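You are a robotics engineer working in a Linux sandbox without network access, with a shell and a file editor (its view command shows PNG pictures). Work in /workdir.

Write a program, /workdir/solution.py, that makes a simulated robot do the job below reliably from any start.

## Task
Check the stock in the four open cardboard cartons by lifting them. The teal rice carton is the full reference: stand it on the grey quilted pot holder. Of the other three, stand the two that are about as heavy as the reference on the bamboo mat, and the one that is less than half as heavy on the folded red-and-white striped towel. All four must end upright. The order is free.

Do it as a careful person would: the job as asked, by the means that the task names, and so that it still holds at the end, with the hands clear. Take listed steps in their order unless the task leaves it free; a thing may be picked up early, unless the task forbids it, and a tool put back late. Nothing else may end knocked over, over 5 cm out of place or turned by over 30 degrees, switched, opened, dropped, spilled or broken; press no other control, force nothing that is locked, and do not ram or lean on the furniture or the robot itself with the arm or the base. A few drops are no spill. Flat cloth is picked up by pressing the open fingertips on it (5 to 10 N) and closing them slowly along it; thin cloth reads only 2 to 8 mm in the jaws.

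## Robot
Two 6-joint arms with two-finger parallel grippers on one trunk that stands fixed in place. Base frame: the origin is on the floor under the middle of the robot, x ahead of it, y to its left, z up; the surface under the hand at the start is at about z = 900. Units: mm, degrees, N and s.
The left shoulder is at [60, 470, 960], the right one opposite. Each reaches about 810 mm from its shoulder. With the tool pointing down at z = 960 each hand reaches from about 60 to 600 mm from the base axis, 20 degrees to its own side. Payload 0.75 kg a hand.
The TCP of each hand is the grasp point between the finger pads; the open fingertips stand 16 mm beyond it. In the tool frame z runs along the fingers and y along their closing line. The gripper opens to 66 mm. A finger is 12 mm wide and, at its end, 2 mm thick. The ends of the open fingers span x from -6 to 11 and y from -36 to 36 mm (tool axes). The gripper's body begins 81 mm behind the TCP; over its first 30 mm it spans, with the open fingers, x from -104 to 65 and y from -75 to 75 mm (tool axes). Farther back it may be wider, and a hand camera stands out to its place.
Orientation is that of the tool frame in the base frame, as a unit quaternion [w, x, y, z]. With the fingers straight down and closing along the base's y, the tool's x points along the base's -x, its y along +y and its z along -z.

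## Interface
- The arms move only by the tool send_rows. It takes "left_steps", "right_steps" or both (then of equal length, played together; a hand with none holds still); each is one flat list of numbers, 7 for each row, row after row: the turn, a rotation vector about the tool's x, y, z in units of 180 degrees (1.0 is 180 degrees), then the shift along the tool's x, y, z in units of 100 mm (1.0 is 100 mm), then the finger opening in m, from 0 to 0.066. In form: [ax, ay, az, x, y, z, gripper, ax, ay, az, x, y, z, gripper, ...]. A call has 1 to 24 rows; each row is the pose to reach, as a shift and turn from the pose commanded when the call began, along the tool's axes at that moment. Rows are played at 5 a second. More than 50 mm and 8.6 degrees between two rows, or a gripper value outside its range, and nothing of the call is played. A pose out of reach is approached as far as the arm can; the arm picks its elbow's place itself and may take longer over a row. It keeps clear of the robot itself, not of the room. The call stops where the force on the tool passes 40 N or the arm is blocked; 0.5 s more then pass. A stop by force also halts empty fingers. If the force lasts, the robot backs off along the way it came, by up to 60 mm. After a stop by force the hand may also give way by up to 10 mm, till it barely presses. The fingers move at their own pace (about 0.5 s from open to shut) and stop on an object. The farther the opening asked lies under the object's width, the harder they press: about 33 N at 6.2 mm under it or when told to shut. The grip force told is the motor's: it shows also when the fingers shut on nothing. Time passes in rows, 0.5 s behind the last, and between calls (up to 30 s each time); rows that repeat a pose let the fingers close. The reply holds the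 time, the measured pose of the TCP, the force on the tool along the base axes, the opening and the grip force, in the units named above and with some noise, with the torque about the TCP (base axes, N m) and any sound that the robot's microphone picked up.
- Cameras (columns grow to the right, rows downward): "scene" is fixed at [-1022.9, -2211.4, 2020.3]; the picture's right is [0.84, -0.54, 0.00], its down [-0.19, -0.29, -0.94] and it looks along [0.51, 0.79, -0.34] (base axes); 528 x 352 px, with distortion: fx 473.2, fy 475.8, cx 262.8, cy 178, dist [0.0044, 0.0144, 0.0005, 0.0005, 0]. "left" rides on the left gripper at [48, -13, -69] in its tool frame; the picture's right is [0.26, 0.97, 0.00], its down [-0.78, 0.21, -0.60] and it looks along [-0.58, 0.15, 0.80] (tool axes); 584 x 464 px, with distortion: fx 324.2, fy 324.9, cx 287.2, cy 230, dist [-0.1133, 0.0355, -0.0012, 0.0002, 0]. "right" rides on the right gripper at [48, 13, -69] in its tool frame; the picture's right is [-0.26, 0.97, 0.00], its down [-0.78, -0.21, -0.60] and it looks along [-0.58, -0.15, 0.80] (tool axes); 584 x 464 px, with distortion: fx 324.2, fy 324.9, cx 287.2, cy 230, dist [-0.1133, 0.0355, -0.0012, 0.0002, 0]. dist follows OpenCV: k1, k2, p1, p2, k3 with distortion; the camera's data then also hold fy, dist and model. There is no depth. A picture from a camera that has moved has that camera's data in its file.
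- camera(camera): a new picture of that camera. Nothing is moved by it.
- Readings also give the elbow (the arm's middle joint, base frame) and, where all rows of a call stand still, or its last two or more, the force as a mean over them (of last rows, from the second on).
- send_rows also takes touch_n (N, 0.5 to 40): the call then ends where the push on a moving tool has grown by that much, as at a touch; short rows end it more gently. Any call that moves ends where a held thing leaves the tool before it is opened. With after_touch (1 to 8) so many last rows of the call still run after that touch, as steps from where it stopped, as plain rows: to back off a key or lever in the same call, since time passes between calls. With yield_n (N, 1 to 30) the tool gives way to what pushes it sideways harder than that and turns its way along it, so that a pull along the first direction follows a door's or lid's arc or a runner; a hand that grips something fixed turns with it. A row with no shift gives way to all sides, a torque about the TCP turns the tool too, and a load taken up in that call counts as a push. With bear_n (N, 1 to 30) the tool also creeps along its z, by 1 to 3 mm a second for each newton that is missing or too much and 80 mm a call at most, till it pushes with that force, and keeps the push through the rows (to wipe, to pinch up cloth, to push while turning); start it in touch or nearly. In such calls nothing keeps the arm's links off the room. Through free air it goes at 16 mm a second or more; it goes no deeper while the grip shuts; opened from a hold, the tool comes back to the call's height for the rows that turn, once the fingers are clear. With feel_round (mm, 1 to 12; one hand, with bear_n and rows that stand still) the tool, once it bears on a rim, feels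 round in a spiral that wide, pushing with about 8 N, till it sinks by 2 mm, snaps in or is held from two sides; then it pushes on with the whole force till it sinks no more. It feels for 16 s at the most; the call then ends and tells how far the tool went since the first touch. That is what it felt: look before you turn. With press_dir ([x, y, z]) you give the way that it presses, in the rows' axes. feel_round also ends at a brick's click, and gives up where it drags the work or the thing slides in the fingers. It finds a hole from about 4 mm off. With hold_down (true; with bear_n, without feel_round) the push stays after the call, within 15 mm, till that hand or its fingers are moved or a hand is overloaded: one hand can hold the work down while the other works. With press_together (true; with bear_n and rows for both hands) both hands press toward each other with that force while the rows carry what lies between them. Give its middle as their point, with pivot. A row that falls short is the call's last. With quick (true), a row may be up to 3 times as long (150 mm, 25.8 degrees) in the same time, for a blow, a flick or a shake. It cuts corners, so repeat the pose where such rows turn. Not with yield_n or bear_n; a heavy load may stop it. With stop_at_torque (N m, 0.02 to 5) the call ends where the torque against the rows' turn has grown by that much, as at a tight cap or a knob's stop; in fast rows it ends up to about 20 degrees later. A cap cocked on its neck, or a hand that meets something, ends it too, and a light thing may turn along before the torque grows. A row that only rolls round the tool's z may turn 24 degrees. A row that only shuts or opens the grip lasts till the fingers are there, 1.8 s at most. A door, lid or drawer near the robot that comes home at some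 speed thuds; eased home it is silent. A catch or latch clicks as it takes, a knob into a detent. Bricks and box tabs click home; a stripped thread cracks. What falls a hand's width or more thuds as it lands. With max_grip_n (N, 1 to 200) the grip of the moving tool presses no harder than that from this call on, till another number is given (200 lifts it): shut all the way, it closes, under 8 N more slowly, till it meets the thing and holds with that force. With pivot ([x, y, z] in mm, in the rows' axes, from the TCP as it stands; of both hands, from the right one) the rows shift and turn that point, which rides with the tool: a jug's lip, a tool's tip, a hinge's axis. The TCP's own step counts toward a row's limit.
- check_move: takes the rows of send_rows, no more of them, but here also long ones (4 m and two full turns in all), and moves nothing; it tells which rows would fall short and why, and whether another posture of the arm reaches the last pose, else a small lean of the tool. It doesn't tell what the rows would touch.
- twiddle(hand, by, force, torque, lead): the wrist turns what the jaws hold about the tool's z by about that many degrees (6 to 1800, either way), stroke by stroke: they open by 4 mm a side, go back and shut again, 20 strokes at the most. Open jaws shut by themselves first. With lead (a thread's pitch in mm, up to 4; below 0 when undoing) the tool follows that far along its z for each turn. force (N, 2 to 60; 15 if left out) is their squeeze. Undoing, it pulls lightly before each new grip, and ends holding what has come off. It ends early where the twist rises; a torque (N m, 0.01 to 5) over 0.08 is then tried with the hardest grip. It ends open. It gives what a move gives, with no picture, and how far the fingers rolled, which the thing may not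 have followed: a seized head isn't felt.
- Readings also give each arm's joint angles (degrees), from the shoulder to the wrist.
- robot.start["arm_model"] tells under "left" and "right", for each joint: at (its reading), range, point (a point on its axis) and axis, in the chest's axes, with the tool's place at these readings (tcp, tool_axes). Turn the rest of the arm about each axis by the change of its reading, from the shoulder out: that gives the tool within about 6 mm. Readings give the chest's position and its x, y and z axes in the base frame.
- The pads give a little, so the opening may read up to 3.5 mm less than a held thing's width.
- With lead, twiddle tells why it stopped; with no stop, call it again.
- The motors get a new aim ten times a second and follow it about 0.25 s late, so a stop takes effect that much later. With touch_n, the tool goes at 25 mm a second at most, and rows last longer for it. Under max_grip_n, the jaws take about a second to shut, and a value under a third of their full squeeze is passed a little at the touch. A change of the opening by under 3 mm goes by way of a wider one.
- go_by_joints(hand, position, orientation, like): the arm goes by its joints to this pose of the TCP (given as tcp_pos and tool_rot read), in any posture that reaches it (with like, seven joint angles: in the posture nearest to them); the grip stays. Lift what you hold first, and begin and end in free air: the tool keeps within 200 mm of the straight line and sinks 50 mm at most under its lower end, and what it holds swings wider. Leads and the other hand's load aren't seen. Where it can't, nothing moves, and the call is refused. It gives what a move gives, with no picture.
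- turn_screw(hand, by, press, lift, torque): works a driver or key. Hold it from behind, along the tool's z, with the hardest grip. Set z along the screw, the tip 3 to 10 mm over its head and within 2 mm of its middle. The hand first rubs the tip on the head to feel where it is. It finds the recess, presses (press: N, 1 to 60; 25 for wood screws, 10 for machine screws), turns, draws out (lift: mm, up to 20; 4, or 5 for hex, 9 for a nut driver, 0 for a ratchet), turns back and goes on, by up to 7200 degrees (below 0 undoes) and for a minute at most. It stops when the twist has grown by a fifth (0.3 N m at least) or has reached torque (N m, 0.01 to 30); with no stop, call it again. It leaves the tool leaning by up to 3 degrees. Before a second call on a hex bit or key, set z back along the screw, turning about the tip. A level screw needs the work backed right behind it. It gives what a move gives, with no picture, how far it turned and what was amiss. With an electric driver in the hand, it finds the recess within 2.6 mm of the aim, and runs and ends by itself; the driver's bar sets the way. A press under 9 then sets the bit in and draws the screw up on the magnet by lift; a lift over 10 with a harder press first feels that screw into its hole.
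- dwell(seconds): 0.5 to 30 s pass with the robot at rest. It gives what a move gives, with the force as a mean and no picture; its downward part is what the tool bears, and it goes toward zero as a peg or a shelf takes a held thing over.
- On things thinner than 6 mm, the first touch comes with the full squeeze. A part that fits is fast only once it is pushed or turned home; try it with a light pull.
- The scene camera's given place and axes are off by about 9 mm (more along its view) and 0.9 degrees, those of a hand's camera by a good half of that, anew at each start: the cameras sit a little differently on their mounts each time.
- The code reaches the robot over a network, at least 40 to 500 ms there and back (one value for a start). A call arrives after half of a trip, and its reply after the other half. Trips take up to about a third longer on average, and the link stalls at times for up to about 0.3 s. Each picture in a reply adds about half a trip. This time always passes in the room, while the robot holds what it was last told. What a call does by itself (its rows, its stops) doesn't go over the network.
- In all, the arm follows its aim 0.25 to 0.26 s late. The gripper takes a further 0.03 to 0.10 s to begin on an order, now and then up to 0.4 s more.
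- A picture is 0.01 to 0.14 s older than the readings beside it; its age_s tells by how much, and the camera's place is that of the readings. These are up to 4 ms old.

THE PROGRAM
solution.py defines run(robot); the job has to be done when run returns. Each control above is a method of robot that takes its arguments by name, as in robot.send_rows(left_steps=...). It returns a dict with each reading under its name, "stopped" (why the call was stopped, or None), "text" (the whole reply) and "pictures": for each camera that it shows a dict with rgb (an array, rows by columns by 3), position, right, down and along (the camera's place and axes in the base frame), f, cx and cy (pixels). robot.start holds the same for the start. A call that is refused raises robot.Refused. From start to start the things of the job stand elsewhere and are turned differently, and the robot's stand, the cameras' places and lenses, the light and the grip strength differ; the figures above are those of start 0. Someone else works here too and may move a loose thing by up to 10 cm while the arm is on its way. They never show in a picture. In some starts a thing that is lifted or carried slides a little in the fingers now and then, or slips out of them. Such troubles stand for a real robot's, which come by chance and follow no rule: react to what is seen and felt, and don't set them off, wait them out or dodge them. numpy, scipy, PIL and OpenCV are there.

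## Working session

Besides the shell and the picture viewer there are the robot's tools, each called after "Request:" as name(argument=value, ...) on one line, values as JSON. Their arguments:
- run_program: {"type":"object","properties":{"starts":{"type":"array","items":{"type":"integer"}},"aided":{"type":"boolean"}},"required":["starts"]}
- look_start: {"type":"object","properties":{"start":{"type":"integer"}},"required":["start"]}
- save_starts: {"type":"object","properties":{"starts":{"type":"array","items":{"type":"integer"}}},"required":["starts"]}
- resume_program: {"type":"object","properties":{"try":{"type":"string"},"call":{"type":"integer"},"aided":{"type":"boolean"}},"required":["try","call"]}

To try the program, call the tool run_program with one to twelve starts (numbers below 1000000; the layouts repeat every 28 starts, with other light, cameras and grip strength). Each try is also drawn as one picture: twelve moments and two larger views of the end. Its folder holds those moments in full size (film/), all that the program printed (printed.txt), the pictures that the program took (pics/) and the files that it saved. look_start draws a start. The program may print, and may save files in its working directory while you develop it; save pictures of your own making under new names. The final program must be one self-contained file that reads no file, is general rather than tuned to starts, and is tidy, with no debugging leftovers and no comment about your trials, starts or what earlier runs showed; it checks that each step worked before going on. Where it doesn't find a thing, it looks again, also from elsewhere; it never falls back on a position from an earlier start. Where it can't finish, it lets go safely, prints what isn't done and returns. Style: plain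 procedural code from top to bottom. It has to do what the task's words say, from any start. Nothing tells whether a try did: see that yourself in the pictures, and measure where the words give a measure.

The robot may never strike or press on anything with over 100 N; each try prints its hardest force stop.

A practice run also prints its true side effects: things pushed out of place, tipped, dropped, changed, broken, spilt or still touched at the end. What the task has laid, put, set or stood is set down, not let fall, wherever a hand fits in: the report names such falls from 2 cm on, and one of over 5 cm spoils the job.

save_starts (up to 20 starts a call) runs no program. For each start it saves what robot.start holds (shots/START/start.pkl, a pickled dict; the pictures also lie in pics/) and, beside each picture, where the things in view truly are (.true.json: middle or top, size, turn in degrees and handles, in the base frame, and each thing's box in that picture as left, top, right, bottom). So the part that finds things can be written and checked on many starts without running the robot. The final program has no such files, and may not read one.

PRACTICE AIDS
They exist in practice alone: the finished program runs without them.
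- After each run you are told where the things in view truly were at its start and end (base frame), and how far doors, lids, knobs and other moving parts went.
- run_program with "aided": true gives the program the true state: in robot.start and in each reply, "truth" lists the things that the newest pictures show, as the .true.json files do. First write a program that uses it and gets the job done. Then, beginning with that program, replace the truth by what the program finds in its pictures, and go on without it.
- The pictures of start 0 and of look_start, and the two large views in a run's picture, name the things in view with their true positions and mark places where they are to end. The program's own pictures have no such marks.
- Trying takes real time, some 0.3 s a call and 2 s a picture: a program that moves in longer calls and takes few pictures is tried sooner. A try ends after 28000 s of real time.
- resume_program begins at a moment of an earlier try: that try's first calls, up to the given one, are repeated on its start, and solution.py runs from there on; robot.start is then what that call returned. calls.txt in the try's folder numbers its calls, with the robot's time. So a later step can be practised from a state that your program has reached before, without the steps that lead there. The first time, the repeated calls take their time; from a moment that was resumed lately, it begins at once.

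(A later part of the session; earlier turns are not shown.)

View /workdir/v/m1.png

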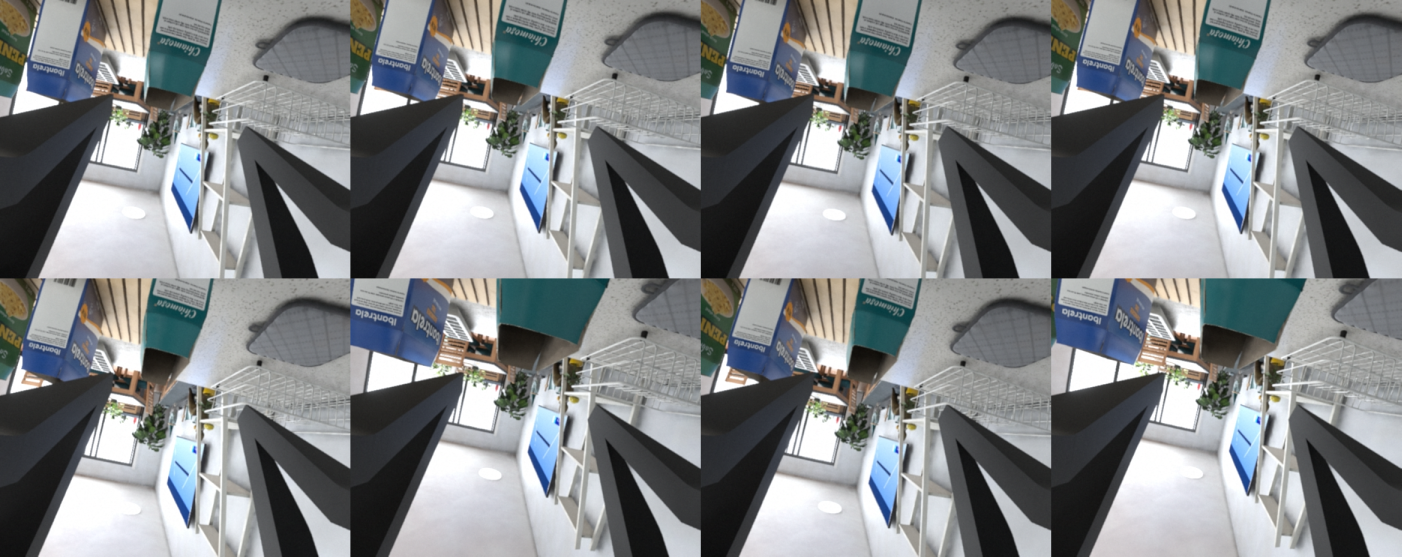

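```bash
cd /workdir && wc -l src/*.py && cat src/1_base.py && cat src/5_move.py
```

```text
  131 src/1_base.py
  166 src/2_calib.py
  134 src/3_find.py
  246 src/4_plan.py
  135 src/5_move.py
  194 src/6_job.py
 1006 total
"""Weigh four open cartons by lifting them and stand each on the pad that its weight calls for.

The hand cameras survey the counter; its speckles calibrate the cameras and the arms. Each carton
is pinched by a long wall, weighed against the empty hand, carried low and set down by touch.
Units are mm, degrees and N. A place on the counter is (x, y, yaw); a pose is (position, axes).
"""
from types import SimpleNamespace

import cv2
import numpy as np
from scipy.spatial.transform import Rotation

COUNTER = 900.0
REFERENCE = "rice"
CARTONS = ("rice", "pasta", "tablets", "tea")
PADS = ("mat", "towel", "pot holder")
SIZE = {"rice": (115, 48, 170), "pasta": (122, 56, 190), "tablets": (150, 72, 175),
        "tea": (140, 66, 78), "mat": (420, 280, 5), "towel": (152, 157, 16),
        "pot holder": (186, 186, 11)}
MOUTH = {"rice": (105, 37), "pasta": (111, 43), "tablets": (138, 55), "tea": (122, 49)}
WORK_AREA = ((200, 820), (-720, 720))

SIDE = {"left": 1.0, "right": -1.0}
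UPPER_ARM, FOREARM, HAND_LENGTH, ELBOW_CRANK = 305.9, 300.0, 199.7, 11.23
JOINT_LOW = np.array([-100, -60, 22, -150, 12, -168])
JOINT_HIGH = np.array([120, 66, 150, 150, 121, 168])
JOINT_SPARE = 3.5
USUAL_BACKLASH = np.array([0.15, 0.85, 0.45, 0.1, 0.25, 0.15])
LEAN_BACK = np.array([0.0, 1, 0, 0, 0, 0])
WEIGHING_STROKE = np.array([0.0, 1.2, 1.2, 0, 0, 0])
LOOKOUTS = np.array([[-8.0, -17, 74, 34, 117, 48], [19, 3, 42, 38, 109, 113], [28, 17, 36, 35, 85, 112],
                     [44, 13, 38, 28, 94, 119]])
LOOKOUT_CHANGES = np.array([[0.0, 0, 0, 0, 0, 0], [10, -4, 0, -12, 0, -45]])
UP = np.array([0.0, 0.0, 1.0])
TOOL_AHEAD = np.array([[0.0, 0, 1], [0, 1, 0], [-1, 0, 0]])
JAWS_WIDE = 66.0
PINCH_POINT = np.array([2.5, 0.0, 15.0])
WALL = 4.0
CARRY_HEIGHT = 35.0
WEIGHING_HEIGHT = 42.0
HOVER = 25.0
OVERHANG = 10.0
LIGHT_SHARE = 0.62
REGRIP_COST = 2.5
LIKENESS_WEIGHTS = np.array([1.0, 0.7, 0.6, 0.0])
ARM_UNKNOWNS = 19
VIEW_SLACK = np.array([1.2, 1.2, 1.2, 0.3, 0.3, 0.3])


# ---------------------------------------------------------------- geometry and kinematics

def turn(axis, degrees):
    """Rotation matrices about base axis 0, 1 or 2, for one angle or an array of them."""
    angle = np.radians(degrees)
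    i, j = (axis + 1) % 3, (axis + 2) % 3
    matrix = np.zeros(np.shape(angle) + (3, 3))
    matrix[..., axis, axis] = 1
    matrix[..., i, i] = matrix[..., j, j] = np.cos(angle)
    matrix[..., j, i] = np.sin(angle)
    matrix[..., i, j] = -np.sin(angle)
    return matrix


def from_rotvec(degrees):
    return Rotation.from_rotvec(degrees, degrees=True).as_matrix()


def to_rotvec(matrix):
    return Rotation.from_matrix(matrix).as_rotvec(degrees=True)


def wrap(degrees, period=360):
    return (degrees + period / 2) % period - period / 2


def grid(*axes):
    return np.stack(np.meshgrid(*axes, indexing="ij"), -1).reshape(-1, len(axes)).astype(float)


def placed(points, places):
    """Points of a thing's own frame (origin under its middle) in the base frame, for each place."""
    places = np.asarray(places, float)
    origin = places * [1, 1, 0] + COUNTER * UP
    return points @ turn(2, -places[..., 2]) + origin[..., None, :]


def seen_from(points, place):
    """Points of the base frame in the own frame of a thing at that place."""
    return (points - [place[0], place[1], COUNTER]) @ turn(2, place[2])


def shoulder(hand):
    return np.array([60.0, 470.0 * SIDE[hand], 960.0])


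def joints_for(hand, position, axes):
    """Joint angles for tool poses. Out of reach, the elbow comes out straight."""
    wrist = position - HAND_LENGTH * axes[..., 2] - shoulder(hand)
    bearing = np.degrees(np.arctan2(wrist[..., 1], wrist[..., 0]))
    rise = np.arctan2(wrist[..., 2], np.hypot(wrist[..., 0], wrist[..., 1]))
    reach = np.clip(np.linalg.norm(wrist, axis=-1), 50, UPPER_ARM + FOREARM - 0.01)
    excess = UPPER_ARM ** 2 - FOREARM ** 2
    upper = np.degrees(rise + np.arccos((reach ** 2 + excess) / (2 * UPPER_ARM * reach)))
    fore = np.degrees(rise - np.arccos((reach ** 2 - excess) / (2 * FOREARM * reach)))
    rest = turn(1, fore) @ turn(2, -bearing) @ axes @ TOOL_AHEAD.T
    twist = np.degrees(np.arctan2(rest[..., 1, 0], -rest[..., 2, 0]))
    pitch = np.degrees(np.arccos(np.clip(rest[..., 0, 0], -1, 1)))
    roll = np.degrees(np.arctan2(rest[..., 0, 1], rest[..., 0, 2]))
    sign = -SIDE[hand]
    return np.stack([sign * bearing, 90 - upper - ELBOW_CRANK, upper + ELBOW_CRANK - fore,
                     sign * twist, pitch, sign * roll], -1)


def joint_margin(joints):
    return np.minimum(joints - JOINT_LOW, JOINT_HIGH - joints).min(-1)


def arm_at(hand, joints):
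    """Elbow, wrist, tool pose and joint axes for one set of joint angles or an array of them."""
    q = np.moveaxis(np.asarray(joints, float), -1, 0)
    sign = -SIDE[hand]
    base = turn(2, sign * q[0])
    fore = base @ turn(1, q[1] + q[2] - 90) @ turn(0, sign * q[3])
    axes = fore @ turn(1, q[4]) @ turn(0, sign * q[5]) @ TOOL_AHEAD
    elbow = shoulder(hand) + UPPER_ARM * (base @ turn(1, q[1] + ELBOW_CRANK))[..., 2]
    wrist = elbow + FOREARM * fore[..., 0]
    hinges = [base[..., 2], base[..., 1], base[..., 1], fore[..., 0], fore[..., 1], axes[..., 2]]
    return SimpleNamespace(elbow=elbow, wrist=wrist, tcp=wrist + HAND_LENGTH * axes[..., 2],
                           axes=axes, hinges=hinges)



# ---------------------------------------------------------------- moving the arms

def read_joints(cell, hand):
    return np.delete(np.array(cell.reading[hand + "_joint angles"], float), 2)


def misreading(cell, hand, joints):
    """Shift and turn from the tool's pose as the joints read it to its true pose."""
    return error_basis(hand, joints, arm_at(hand, joints).tcp)[:, :-6] @ cell.arm_errors[hand][:-6]


def true_position(cell, hand):
    joints = read_joints(cell, hand)
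    return arm_at(hand, joints).tcp + misreading(cell, hand, joints)[:3]


def joints_to_read(cell, hand, pose):
    """What the joints read when the tool truly is at this pose."""
    change = misreading(cell, hand, joints_for(hand, *pose))
    return joints_for(hand, pose[0] - change[:3], from_rotvec(-change[3:]) @ pose[1])


def paced(hand, stations, pace):
    """Rows of joint angles through the stations that ease in and out and keep under pace mm a row."""
    stations = np.array(stations)
    between = np.linspace(0, len(stations) - 1, 200)
    fine = np.transpose([np.interp(between, range(len(stations)), angles) for angles in stations.T])
    arm = arm_at(hand, fine)
    turns = np.linalg.norm(to_rotvec(arm.axes[1:] @ arm.axes[:-1].transpose(0, 2, 1)), axis=1)
    way = np.r_[0, np.cumsum(np.maximum(np.linalg.norm(np.diff(arm.tcp, axis=0), axis=1), 5.5 * turns) + 1e-6)]
    share = np.linspace(0, 1, 1 + int(np.ceil(1.5 * way[-1] / pace)))[1:]
    eased = share ** 2 * (3 - 2 * share) * way[-1]
    return np.transpose([np.interp(eased, way, angles) for angles in fine.T])


def play(cell, hand, stations, pace, rest=1):
    """Take the joints through these readings. Tells whether the arm ran to the end.

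    The soft joints rest off their commands. The commands keep the present offset and cross each
    joint's backlash as it turns round.
    """
    now = read_joints(cell, hand)
    lead = cell.aim[hand] - now
    rows = np.vstack([now, now, paced(hand, [now, *stations], pace)] + [stations[-1]] * rest)
    slack = [cell.slack[hand]]
    for k, row in enumerate(rows):
        ahead = rows[min(k + 3, len(rows) - 1)] - row
        slack.append(np.clip(slack[-1] + np.clip(ahead / 0.15, -0.7, 0.7), -1, 1))
    aims = np.clip(rows + lead + 0.75 * np.subtract(slack[1:], slack[0]) * cell.backlash[hand],
                   JOINT_LOW - JOINT_SPARE, JOINT_HIGH + JOINT_SPARE)
    for batch in np.array_split(range(len(aims)), -(-len(aims) // 24)):
        base, goal = arm_at(hand, cell.aim[hand]), arm_at(hand, aims[batch])
        steps = np.c_[to_rotvec(base.axes.T @ goal.axes) / 180, (goal.tcp - base.tcp) @ base.axes / 100,
                      np.full(len(batch), cell.jaws[hand] / 1000)]
        cell.reading.update(cell.robot.send_rows(**{hand + "_steps": steps.ravel().tolist()}))
        if cell.reading["stopped"]:
            cell.aim[hand], cell.slack[hand] = read_joints(cell, hand), np.zeros(6)
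            return False
        cell.aim[hand], cell.slack[hand] = aims[batch[-1]], slack[batch[-1] + 1]
    return True


def move(cell, hand, poses, pace):
    """Take the tool through these true poses. Gives the way that is left to the last one."""
    play(cell, hand, [joints_to_read(cell, hand, pose) for pose in poses], pace)
    return poses[-1][0] - true_position(cell, hand)


def settle(cell, hand, pose, tolerance):
    """Move to a pose in free air and correct till it is met within the tolerance, by the tool's axes."""
    for _ in range(5):
        miss = move(cell, hand, [pose], 20)
        if (abs(miss @ pose[1]) < tolerance).all():
            return
    if np.linalg.norm(miss) > 12:
        raise RuntimeError(f"the {hand} hand doesn't get to its pose")


def set_jaws(cell, hand, opening):
    cell.jaws[hand] = opening
    if not any(play(cell, hand, [read_joints(cell, hand)], 10) for _ in range(3)):
        raise RuntimeError("the jaws were stopped")


def travel(cell, hand, goal):
    """Take the empty hand to these joint angles, leaning the arm back as far as the cartons need."""
    for _ in range(3):
        now = read_joints(cell, hand)
        for lean in (0, 8, 16, 24, 32):
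            stations = [now, now - lean * LEAN_BACK, goal - lean * LEAN_BACK, goal]
            arm = arm_at(hand, np.vstack([now, paced(hand, stations, 15)]))
            gap = hand_gap(hand, arm.tcp, arm.axes, cell.jaws[hand], cell.things)
            from_ends = np.linalg.norm(arm.tcp[:, None] - arm.tcp[[0, -1]], axis=-1)
            if (gap >= np.minimum(45, (gap[[0, -1]] - 5 + 0.2 * from_ends).min(1))).all():
                break
        if play(cell, hand, stations[1:], 32) and abs(read_joints(cell, hand) - goal).max() < 8:
            return
    raise RuntimeError(f"the {hand} arm doesn't get through")


def park(cell, hand):
    """Draw the hand back to its own side and open it. Naming the pose outright renews its command."""
    travel(cell, hand, LOOKOUTS[0])
    arm = arm_at(hand, LOOKOUTS[0])
    cell.reading.update(cell.robot.go_by_joints(
        hand=hand, position=arm.tcp.tolist(), like=np.insert(LOOKOUTS[0], 2, 0).tolist(),
        orientation=np.roll(Rotation.from_matrix(arm.axes).as_quat(), 1).tolist()))
    cell.aim[hand], cell.slack[hand] = LOOKOUTS[0], np.zeros(6)
    if cell.jaws[hand] < JAWS_WIDE:
        set_jaws(cell, hand, JAWS_WIDE)


def felt_load(cell, hand, sense):
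    """The downward pull on the tool, from short strokes in which the joints' friction cancels.

    The strokes go up and back for a sense of 1, down and back for -1. They also measure the backlash.
    """
    near = read_joints(cell, hand)
    arm = arm_at(hand, near)
    stroke = arm_at(hand, near - sense * WEIGHING_STROKE).wrist - arm.wrist
    far = joints_for(hand, arm.tcp + stroke, arm.axes)
    pulls = []
    for _ in range(4):
        ends = [(cell.reading[hand + "_mean force"], cell.aim[hand] - read_joints(cell, hand))
                for end in (far, near) if play(cell, hand, [end], 8, rest=3)]
        if len(ends) == 2:
            forces, leads = zip(*ends)
            pulls.append(-np.mean(forces, axis=0) @ stroke / stroke[2])
            backlash = np.clip(np.sign(far - near) * (leads[0] - leads[1]) / 2, 0, 2 * USUAL_BACKLASH)
            cell.backlash[hand] = np.where(abs(far - near) > 0.5, backlash, cell.backlash[hand])
        if len(pulls) == 2:
            return np.mean(pulls)
    raise RuntimeError("the weighing strokes were stopped")
```

```bash
cd /workdir && cat src/6_job.py && cat footer.py && cat mk.sh
```

```text
# ---------------------------------------------------------------- the steps of the job

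def look(cell, hand):
    view = make_view(cell.robot.camera(camera=hand)["pictures"][hand], hand, read_joints(cell, hand))
    correct_view(view, cell.arm_errors[hand])
    view.hidden = cell.fingers.get(hand)
    return view


def add_view(cell, view):
    for other in cell.views:
        link_views(view, other)
    cell.views.append(view)


def survey(cell):
    """Look over the counter with both hands and find all things, from further viewpoints if need be."""
    cell.views = []
    for change in LOOKOUT_CHANGES:
        for hand in SIDE:
            for joints in LOOKOUTS + change:
                travel(cell, hand, joints)
                add_view(cell, look(cell, hand))
            park(cell, hand)
            cell.fingers[hand] = finger_mask([view for view in cell.views if view.hand == hand])
        for view in cell.views:
            view.hidden = cell.fingers[view.hand]
        calibrate(cell.views, cell.arm_errors)
        for name in sorted(SIZE, key=lambda name: -SIZE[name][2]):
            place = find(name, cell.views, cell.things, 120) if name in cell.things else None
            place = find(name, cell.views, cell.things) if place is None else place
            if place is not None:
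                cell.things[name] = place
            elif name in CARTONS:
                cell.things.pop(name, None)
        if len(cell.things) == len(SIZE):
            return


def viewing_pose(name, grip, things):
    """A pose near the grip from which the hand's camera sees the carton's whole mouth."""
    place = things[name]
    mouth = placed((SIZE[name][2] + ground_under(place, things)) * UP[None], place)[0]
    tilts, leans, distances = grid(range(-40, 71, 5), range(-30, 31, 10), (85, 110, 135)).T
    axes = turn(2, place[2]) @ grip.axes @ turn(1, grip.tilt - tilts) @ turn(0, leans)
    position = mouth + 28 * axes[..., 0] - distances[:, None] * axes[..., 2]
    cost = (abs(tilts + 5) / 25 + abs(tilts - grip.tilt) / 60 + abs(leans) / 15 + abs(distances - 110) / 50
            + strain(grip.hand, (position, axes))
            + 3 * shortfall(hand_gap(grip.hand, position, axes, JAWS_WIDE, things), 20, 45))
    if np.isinf(cost.min()):
        raise RuntimeError("there is no room to look at it")
    return position[cost.argmin()], axes[cost.argmin()]


def offset_from(place, other):
    """Where the other place lies from this one: along it, across it and turned."""
    return np.r_[seen_from(other, place)[:2], other[2] - place[2]]


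def close_in(cell, name, grip):
    """Find the carton anew from near by and from right over it. Gives the load that the empty hand feels."""
    hand, things = grip.hand, cell.things
    planned = things[name]
    for _ in range(2):
        travel(cell, hand, joints_to_read(cell, hand, viewing_pose(name, grip, things)))
        empty = felt_load(cell, hand, 1)
        add_view(cell, look(cell, hand))
        calibrate(cell.views, cell.arm_errors)
        place = find(name, cell.views[-1:], things, 40)
        if place is None or (abs(offset_from(planned, place)) > (20, 15, 8)).any():
            raise RuntimeError("it isn't where it was")
        things[name] = place
        settle(cell, hand, hover_pose(grip, place, things, HOVER), 5)
        closer = find(name, [look(cell, hand)], things, 40)
        if closer is not None and (abs(offset_from(place, closer)) < (15, 7, 5)).all():
            things[name] = place + turn(2, place[2]) @ (offset_from(place, closer) * (0, 0.7, 0.5))
            break
    return empty


def holding(cell, grip):
    return cell.jaws[grip.hand] == 0 and -3.2 < cell.reading[grip.hand + "_grip_width"] - grip.width < 6


def grasp(cell, name, grip):
    """Lower the fingers past the rim, a little to one side if they land on it, and shut them."""
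    hand, things = grip.hand, cell.things
    set_jaws(cell, hand, grip.opening)
    for aside in (0, 0.8, -0.8):
        place = things[name] + turn(2, things[name][2]) @ [0, aside * grip.play, 0]
        settle(cell, hand, hover_pose(grip, place, things, 14), (4, 0.25 * grip.play, 4))
        if move(cell, hand, [hover_pose(grip, place, things, -18)], 10)[2] < 10:
            things[name] = place
            move(cell, hand, [hover_pose(grip, place, things, -grip.depth)], 10)
            set_jaws(cell, hand, 0)
            if not holding(cell, grip):
                raise RuntimeError("the jaws missed it")
            return
        move(cell, hand, [hover_pose(grip, place, things, 14)], 10)
    raise RuntimeError("the fingers don't get past its rim")


def check_hold(cell, grip):
    if not holding(cell, grip):
        raise RuntimeError("it slipped out of the fingers")


def carry(cell, name, grip, route):
    """Follow the route in short stages, each of which corrects the height."""
    stages = np.cumsum(np.linalg.norm(np.diff(route, axis=0), axis=1))
    stages = (stages / (stages[-1] + 1) * np.ceil(stages[-1] / 80)).astype(int)
    for stage in np.unique(stages):
        places = route[1:][stages == stage]
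        miss = move(cell, grip.hand, [grip_pose(grip, place, CARRY_HEIGHT) for place in places], 25)
        cell.things[name] = places[-1] - miss * [1, 1, 0]
        check_hold(cell, grip)


def set_down(cell, name, grip, place):
    """Lower the carton in short steps till the hand stops following."""
    position, axes = grip_pose(grip, place, ground_under(place, cell.things))
    height = true_position(cell, grip.hand)[2] - position[2]
    held_up = 0.0
    for _ in range(20):
        step = np.clip(height - 6, 5, 12)
        short = -move(cell, grip.hand, [(position + (height - step) * UP, axes)], 8)[2]
        height += short - step
        held_up = held_up + min(short, 6) if short > 0.55 * step else 0.0
        if held_up > 11 or not holding(cell, grip):
            break
    cell.things[name] = place


def let_go(cell, name, grip):
    """Set down what is still held, open the jaws and draw the fingers out of the carton."""
    if holding(cell, grip):
        set_jaws(cell, grip.hand, grip.opening)
    settle(cell, grip.hand, hover_pose(grip, cell.things[name], cell.things, HOVER), 8)


def shift_carton(cell, plan):
    """Pick a carton up, weigh it if that is still to do, and stand it where the plan and its weight say."""
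    name, grip, things = plan.name, plan.grip, cell.things
    empty = close_in(cell, name, grip)
    goal = None
    try:
        grasp(cell, name, grip)
        settle(cell, grip.hand, grip_pose(grip, things[name], WEIGHING_HEIGHT), 5)
        check_hold(cell, grip)
        expected = pad_for(name, cell.weights)
        if name not in cell.weights:
            weight = felt_load(cell, grip.hand, -1) - empty
            check_hold(cell, grip)
            cell.weights[name] = weight
            print(f"The {name} carton weighs {weight:.1f} N.")
        if pad_for(name, cell.weights) == expected:
            fading = np.linspace(1, 0, len(plan.route))[:, None]
            carry(cell, name, grip, plan.route + fading * (things[name] - plan.route[0]))
            goal = plan.route[-1]
    finally:
        if holding(cell, grip):
            set_down(cell, name, grip, things[name] if goal is None else goal)
        let_go(cell, name, grip)


def run(robot):
    cell = SimpleNamespace(robot=robot, reading=dict(robot.start), things={}, weights={}, views=[], fingers={},
                           arm_errors=dict.fromkeys(SIDE, np.zeros(ARM_UNKNOWNS)),
                           jaws=dict.fromkeys(SIDE, JAWS_WIDE), slack=dict.fromkeys(SIDE, np.zeros(6)),
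                           backlash=dict.fromkeys(SIDE, USUAL_BACKLASH))
    cell.aim = {hand: read_joints(cell, hand) for hand in SIDE}
    failures = dict.fromkeys(CARTONS, 0)
    try:
        for hand in SIDE:
            travel(cell, hand, read_joints(cell, hand) - 15 * LEAN_BACK)
        for hand in SIDE:
            park(cell, hand)
        survey(cell)
        for _ in range(14):
            plan = next_move(cell.things, cell.weights, failures)
            if plan is None:
                break
            try:
                shift_carton(cell, plan)
            except (RuntimeError, robot.Refused) as trouble:
                failures[plan.name] += 1
                print(f"The {plan.name} carton needs another go: {trouble}.")
            park(cell, plan.grip.hand)
            survey(cell)
    except (RuntimeError, robot.Refused) as trouble:
        print(f"Stopping: {trouble}.")
    for name in unfinished(cell.things, cell.weights):
        print(f"Not done: the {name} carton isn't seen standing on the {pad_for(name, cell.weights)}.")

# ================= DEV FOOTER
import pickle as _pk, time as _tm, traceback as _tb
np.set_printoptions(suppress=True,precision=1,linewidth=200)
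_LOG=[]; _T={}; _OUT=[]; _S=SimpleNamespace(cell=None,tag='',clock=0)
_N={'frag':'rice','past':'pasta','dish':'tablets','tea ':'tea','bamb':'mat','fold':'towel','pot ':'pot holder'}
def _p(*a): _OUT.append(' '.join(str(x) for x in a))
class _Proxy:
    def __init__(s,r): s.r=r; s.start=r.start; s.Refused=r.Refused; s.note('start',r.start)
    def note(s,n,r):
        e=dict(r); e['tag']=_S.tag; e['call']=n; _LOG.append(e); _S.clock=r.get('clock',_S.clock)
        t=r.get('truth') or []
        for x in (t['things'] if isinstance(t,dict) else t):
            k=_N.get(x['name'][:4])
            if k and 'yaw' in x and 'rack' not in x['name']:
                v=np.array([*x['centre'],x['yaw'],x['tilt']]); v[2]-=900+SIZE[k][2]/2
                if k in _T and np.abs(v-_T[k])[:3].max()>3 and not (_S.tag.split()+[''])[0] in('lift','carry','set_down') : _p('   !! moved',k,_T[k],'->',v,'in',_S.tag,'call',len(_LOG)-1)
                elif k in _T and np.abs(v-_T[k])[:3].max()>1 and k not in _S.tag: _p('   !! moved other',k,_T[k],'->',v,'in',_S.tag,'call',len(_LOG)-1)
                _T[k]=v
        if r.get('stopped'): _p('   !! STOP',len(_LOG)-1,_S.tag,r['stopped'][:90])
    def __getattr__(s,n):
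        def f(**k):
            r=getattr(s.r,n)(**k); s.note(n,r); return r
        return f
def _wrap(n,before=None,after=None):
    g=globals()[n]
    def f(*a,**k):
        if before: before(*a,**k)
        r=g(*a,**k)
        if after: after(r,*a,**k)
        return r
    globals()[n]=f
def _tag(t): _S.tag=t; _p('--',t,'call',len(_LOG)-1,'t',_S.clock)
def _err(n,p):
    if n not in _T: return ''
    d=p-_T[n][[0,1,3]]; d[2]=wrap(d[2],180 if n in CARTONS else 90)
    if n=='pot holder': d[:2]-=(turn(2,_T[n][3])@[0,-9.5,0])[:2]
    return d
def _sv(cell): _S.cell=cell; _tag('survey')
_wrap('survey',_sv,lambda r,cell:_p('   links',[len(v.links) for v in cell.views],'cross',sum(o.hand!=v.hand for v in cell.views for o,_,_ in v.links)))
_wrap('best_place',None,lambda r,n,views,things,reach=None:_p('   find',n,len(views),len(views[-1].links),reach,r[0],'err',_err(n,r[0]),(r[1]*100).astype(int)))
for _n in ('close_in','grasp','carry','set_down','let_go'):
    _wrap(_n,lambda cell,name,*a,_n=_n:_tag(_n+' '+name),(lambda r,cell,name,*a:_tag('lift '+name)) if _n=='grasp' else None)
_wrap('shift_carton',lambda cell,p:_p('PLAN',p.name,p.grip.hand,'tilt',p.grip.tilt,'depth',p.grip.depth,'w',p.grip.width,p.route[0],p.route[15],p.route[-1],'cost',round(p.cost,1)))
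def _mv(r,cell,hand,poses,pace):
    n=_S.tag.split()[-1]; R=cell.reading
    _p('   mv',len(_LOG)-1,'miss',r,'y%.1f'%(r@poses[-1][1][:,1]),'pos',true_position(cell,hand),'el',round(read_joints(cell,hand)[2]),'F',np.round(R[hand+'_contact_force']).astype(int),'g',R[hand+'_grip_width'],R[hand+'_finger_force'],'T',_T.get(n,''))
_wrap('move',None,_mv)
_wrap('felt_load',None,lambda r,cell,hand,s:_p('   load',round(r,2),'backlash',np.round(cell.backlash[hand]*100).astype(int)))
_run=run; _print=print
def print(*a): _p('>>',*a); _print(*a)
def run(robot):
    t=_tm.process_time()
    try: _run(_Proxy(robot))
    except Exception: _p(_tb.format_exc()); raise
    finally:
        _p('cpu',round(_tm.process_time()-t)); open('dev.txt','w').write('\n'.join(_OUT)+'\n'); _pk.dump(_LOG,open('log.pkl','wb'))
cat src/*.py footer.py > solution.py
```

```bash
cd /workdir && cat src/4_plan.py
```

```text
# ---------------------------------------------------------------- planning

def hand_balls(hand, opening):
    """Balls (x, y, z in the tool frame, radius) that cover the gripper's body and its fingers."""
    body = [(54, -13 * SIDE[hand], -80, 17), (-88, 0, -123, 33), (-50, 0, -130, 24),
            (0, 0, -145, 42), (0, 0, -200, 45)]
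    body += [(x, y, -96, 18) for x, y in grid((-14, 14), (-63, -32, 0, 32, 63))]
    fingers = [(2.5 + x * (7.5 + 0.17 * back), y * (opening / 2 + 1 + 0.18 * back), 16 - back, 1 + 0.2 * back)
               for x, y, back in grid((-1, 1), (-1, 1), (0, 20, 42, 66))]
    return np.array(body), np.array(fingers)


def gap_to_box(points, size):
    """Distance from points of a standing thing's own frame to that thing, below 0 inside it."""
    beyond = abs(points) - np.multiply(size, [0.5, 0.5, 1])
    return np.linalg.norm(np.maximum(beyond, 0), axis=-1) + np.minimum(beyond.max(-1), 0)


def gap_to_cartons(points, things, but=None):
    gap = np.full(points.shape[:-1], 500.0)
    for name in CARTONS:
        if name in things and name != but:
            size = SIZE[name] + ground_under(things[name], things) * UP
            gap = np.minimum(gap, gap_to_box(seen_from(points, things[name]), size))
    return gap


def hand_gap(hand, position, axes, opening, things, but=None):
    """Least distance between the gripper and the cartons, for each pose."""
    balls = np.vstack(hand_balls(hand, opening))
    middles = position[..., None, :] + balls[:, :3] @ np.swapaxes(axes, -1, -2)
    return (gap_to_cartons(middles, things, but) - balls[:, 3]).min(-1)


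def footprint(name, places):
    return placed(outline(*SIZE[name][:2], counts=(7, 3), span=1.0)[0], places)


def margin_on(pad, name, places, things):
    """How far inside the pad's edge a carton stands at each place, below 0 where it juts out."""
    local = seen_from(footprint(name, places), things[pad])
    return (np.divide(SIZE[pad][:2], 2) - abs(local[..., :2])).min((-1, -2))


def grip_pose(grip, places, rise):
    """The tool's pose for a grip on a carton that is this high over the counter at each place."""
    position = placed(grip.tcp[None], places)[..., 0, :] + np.multiply.outer(rise, UP)
    return position, turn(2, places[..., 2]) @ grip.axes


def hover_pose(grip, places, things, over_rim):
    """The pose on the way in or out of a grip where the fingertips are this high over the rim."""
    half = (grip.depth + over_rim) / 2
    position, axes = grip_pose(grip, places, ground_under(places, things) + half)
    return position + half * axes[..., 2] / axes[..., 2:, 2], axes


def grips_on(name):
    """Ways to hold a carton over its middle: by either long wall or, if it is slim, across both."""
    length, width, height = SIZE[name]
    for hand in SIDE:
        body, _ = hand_balls(hand, 0)
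        for heading, tilt, side in grid((0, 180), range(-65, 66, 5), (-1, 0, 1)):
            play = (JAWS_WIDE - width) / 2 if side == 0 else 14.0
            axes = turn(2, heading) @ turn(1, 90 - tilt) @ TOOL_AHEAD
            past_end_wall = (length / 2 - 20) / np.tan(np.radians(abs(tilt) + 20)) - 7
            for depth in range(36, 17, -3):
                tcp = [0, side * (width - WALL) / 2, height - depth] - axes @ PINCH_POINT
                body_gap = (gap_to_box(tcp + body[:, :3] @ axes.T, SIZE[name]) - body[:, 3]).min()
                if play > 4 and body_gap > 8 and (side == 0 or depth < past_end_wall):
                    cost = abs(tilt - 5) / 50 + ((36 - depth) / 12) ** 2 + ((14 - play) / 6) ** 2
                    yield SimpleNamespace(hand=hand, tcp=tcp, axes=axes, depth=depth, cost=cost, tilt=tilt,
                                          width=WALL if side else width, play=play,
                                          opening=2 * play + (WALL if side else width))
                    break


def shortfall(value, least, ample):
    """A cost that is 0 from an ample value on, 1 at the least that will do and infinite under it."""
    return np.where(value < least, np.inf, ramp(value, ample, least) ** 2)


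def strain(hand, pose):
    return 2 * shortfall(joint_margin(joints_for(hand, *pose)), 0, 22)


def reach_cost(name, grip, places, things):
    """How awkward it is to take or leave the carton at each place with this grip."""
    cost = strain(grip.hand, grip_pose(grip, places, CARRY_HEIGHT))
    able = np.isfinite(cost)
    if able.any():
        low = grip_pose(grip, places[able], ground_under(places[able], things))
        hover = hover_pose(grip, places[able], things, HOVER)
        gap = np.minimum(hand_gap(grip.hand, *low, grip.opening, things, name),
                         hand_gap(grip.hand, *hover, JAWS_WIDE, things, name))
        cost[able] = (np.max([cost[able], strain(grip.hand, low), strain(grip.hand, hover)], axis=0)
                      + 4 * shortfall(gap, 5, 30))
    return cost


def grip_costs(name, grips, things):
    return np.array([grip.cost + reach_cost(name, grip, things[name][None], things)[0] for grip in grips])


def front_edge(things):
    """The counter reaches at least this near to the robot, since things stand on it."""
    return min(footprint(name, place)[:, 0].min() for name, place in things.items())


def low_route(name, grip, goal, things):
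    """Places along the best way to carry the carton just over the counter, and that way's cost."""
    start = things[name]
    turning = wrap(goal[2] - start[2])
    share = np.linspace(0, 1, 16)[1:, None]
    routes = []
    for turned in (turning, turning - 360 * np.sign(turning)):
        end = np.r_[goal[:2], start[2] + turned]
        bends = grid((-50, 0, 70, 140), (-120, -50, 0, 50, 120), (0, turned / 2))
        for bend in np.vstack([start + bends, (start + end) / 2 + bends - turned / 2 * UP]):
            routes.append(np.vstack([start, start + share * (bend - start), bend + share * (end - bend)]))
    routes = np.array(routes)
    routes = routes[routes[..., 0].min(1) > front_edge(things) + 20]
    pose = grip_pose(grip, routes, CARRY_HEIGHT)
    jumps = abs(np.diff(joints_for(grip.hand, *pose), axis=1)).max((1, 2))
    gap = np.minimum(gap_to_cartons(footprint(name, routes), things, name).min(-1),
                     hand_gap(grip.hand, *pose, grip.width, things, name))
    steps = np.linalg.norm(np.diff(routes, axis=1), axis=-1) + 0.1
    toll = 1 + strain(grip.hand, pose) + 8 * shortfall(gap, min(gap[0, 0] - 3, 16), 50)
    cost = (toll[:, 1:] * steps).sum(1) / 500 + np.where(jumps > 60, np.inf, 0)
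    return routes[cost.argmin()], cost.min()


def with_room(name, places, cost, things):
    """The places that are free of the other cartons, and their cost with the crowding added."""
    cost = cost + 2 * shortfall(gap_to_cartons(footprint(name, places), things, name).min(-1), 24, 100)
    return places[np.isfinite(cost)], cost[np.isfinite(cost)]


def places_on(pad, name, things):
    """Free places for a carton on a pad, with a cost for standing near its edge."""
    length, width, _ = SIZE[pad]
    spots = grid(np.linspace(-0.42, 0.42, 25) * length, np.linspace(-0.36, 0.36, 17) * width, [0])
    places = (placed(spots, things[pad])[:, None] * [1, 1, 0]
              + np.outer(things[pad][2] + np.arange(0, 360, 15), UP)).reshape(-1, 3)
    margin = margin_on(pad, name, places, things)
    ample = min(margin.max(), 45)
    off_middle = np.linalg.norm(places[:, :2] - things[pad][:2], axis=1) * (pad != "mat")
    return with_room(name, places, 3 * shortfall(margin, min(6, ample - 6), ample) + off_middle / 15, things)


def stopovers(name, things):
    """Free places on the bare counter between the arms, where a carton can change grips or hands."""
    places = grid(range(300, 521, 30), range(-300, 301, 40), range(0, 360, 20))
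    feet = footprint(name, places)
    room = np.min([feet[..., 0] - front_edge(things) + 5]
                  + [gap_to_box(seen_from(feet, things[pad]), SIZE[pad]) for pad in PADS if pad in things], axis=(0, 2))
    return with_room(name, places, shortfall(room, 5, 25), things)


def cost_to_follower(places, follower, pad, things):
    """How much harder each of these places on the pad makes it for the carton that comes next."""
    grips = list(grips_on(follower))
    spots, spot_costs = places_on(pad, follower, things)
    alone = {name: place for name, place in things.items() if name in PADS or name == follower}
    costs = np.min([np.full(len(spots), 12.0)]
                   + [cost + spot_costs + reach_cost(follower, grip, spots, alone)
                      for grip, cost in zip(grips, grip_costs(follower, grips, alone)) if cost < 12], axis=0)
    spots, costs = spots[costs < 12], costs[costs < 12]
    apart = np.linalg.norm(places[:, None, :2] - spots[:, :2], axis=-1)
    return (costs + 12 * ramp(apart, 135, 100)).min(1, initial=12) - costs.min(initial=12)


def plan_carry(name, grips, costs, places, place_costs, things):
    """The cheapest of these grips with a way to one of these places, or None."""
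    effort = np.linalg.norm(places[:, :2] - things[name][:2], axis=1) + abs(wrap(places[:, 2] - things[name][2]))
    options = []
    for grip, cost in zip(grips, costs):
        if np.isfinite(cost):
            totals = cost + place_costs + reach_cost(name, grip, places, things)
            for _ in range(3):
                if np.isfinite(totals).any():
                    k = (totals + effort / 500).argmin()
                    options.append((totals[k] + effort[k] / 700, totals[k], grip, places[k]))
                    totals[np.linalg.norm(places - places[k], axis=1) < 60] = np.inf
    best, lowest = None, np.inf
    for at_least, cost, grip, place in sorted(options, key=lambda option: option[0])[:25]:
        if at_least < lowest - 0.3:
            route, route_cost = low_route(name, grip, place, things)
            if cost + route_cost < lowest:
                lowest = cost + route_cost
                best = SimpleNamespace(name=name, grip=grip, route=route, cost=lowest)
    return best


def plan_move(name, pad, follower, things):
    """A plan that takes a standing carton to its pad or, where that is safer, to a stopover first."""
    grips = list(grips_on(name))
    costs = grip_costs(name, grips, things)
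    places, place_costs = places_on(pad, name, things)
    if np.isinf(costs).all() or not len(places):
        return None
    if follower:
        place_costs += cost_to_follower(places, follower, pad, things)
    plans = [plan_carry(name, grips, costs, places, place_costs, things)]
    if plans[0] is None or plans[0].cost > 2 * REGRIP_COST:
        stops, stop_costs = stopovers(name, things)
        onward = np.min([grip.cost + reach_cost(name, grip, stops, things)
                         + (place_costs + reach_cost(name, grip, places, things)).min() for grip in grips], axis=0)
        plans.append(plan_carry(name, grips, costs, stops, stop_costs + onward + REGRIP_COST, things))
    return min(filter(None, plans), key=lambda plan: plan.cost, default=None)


def pad_for(name, weights):
    """The pad that a carton belongs on. Till the weights tell, the smallest is taken for the light one."""
    def weight(other):
        by_size = np.prod(SIZE[other]) * 1e-9
        return weights.get(other, LIGHT_SHARE * weights[REFERENCE] + by_size) if REFERENCE in weights else by_size

    if name == REFERENCE:
        return "pot holder"
    return "towel" if name == min(set(CARTONS) - {REFERENCE}, key=weight) else "mat"


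def unfinished(things, weights):
    """The cartons that aren't both weighed and seen standing on their pad."""
    def stands_on(pad, name):
        return name in things and pad in things and margin_on(pad, name, things[name], things) > -OVERHANG

    return [name for name in CARTONS if name not in weights or not stands_on(pad_for(name, weights), name)]


def next_move(things, weights, failures):
    """The plan for the first carton that is easy to move, else for the least awkward one."""
    waiting = {name: pad_for(name, weights) for name in unfinished(things, weights) if name in things}
    plans = []
    for name, pad in waiting.items():
        follower = next((other for other in waiting if other != name and waiting[other] == pad), None)
        plan = plan_move(name, pad, follower, things) if pad in things else None
        if plan:
            plan.cost += failures[name] - 3 * (name == REFERENCE)
            plans.append(plan)
            if plan.cost < 2:
                break
    return min(plans, key=lambda plan: plan.cost, default=None)
```

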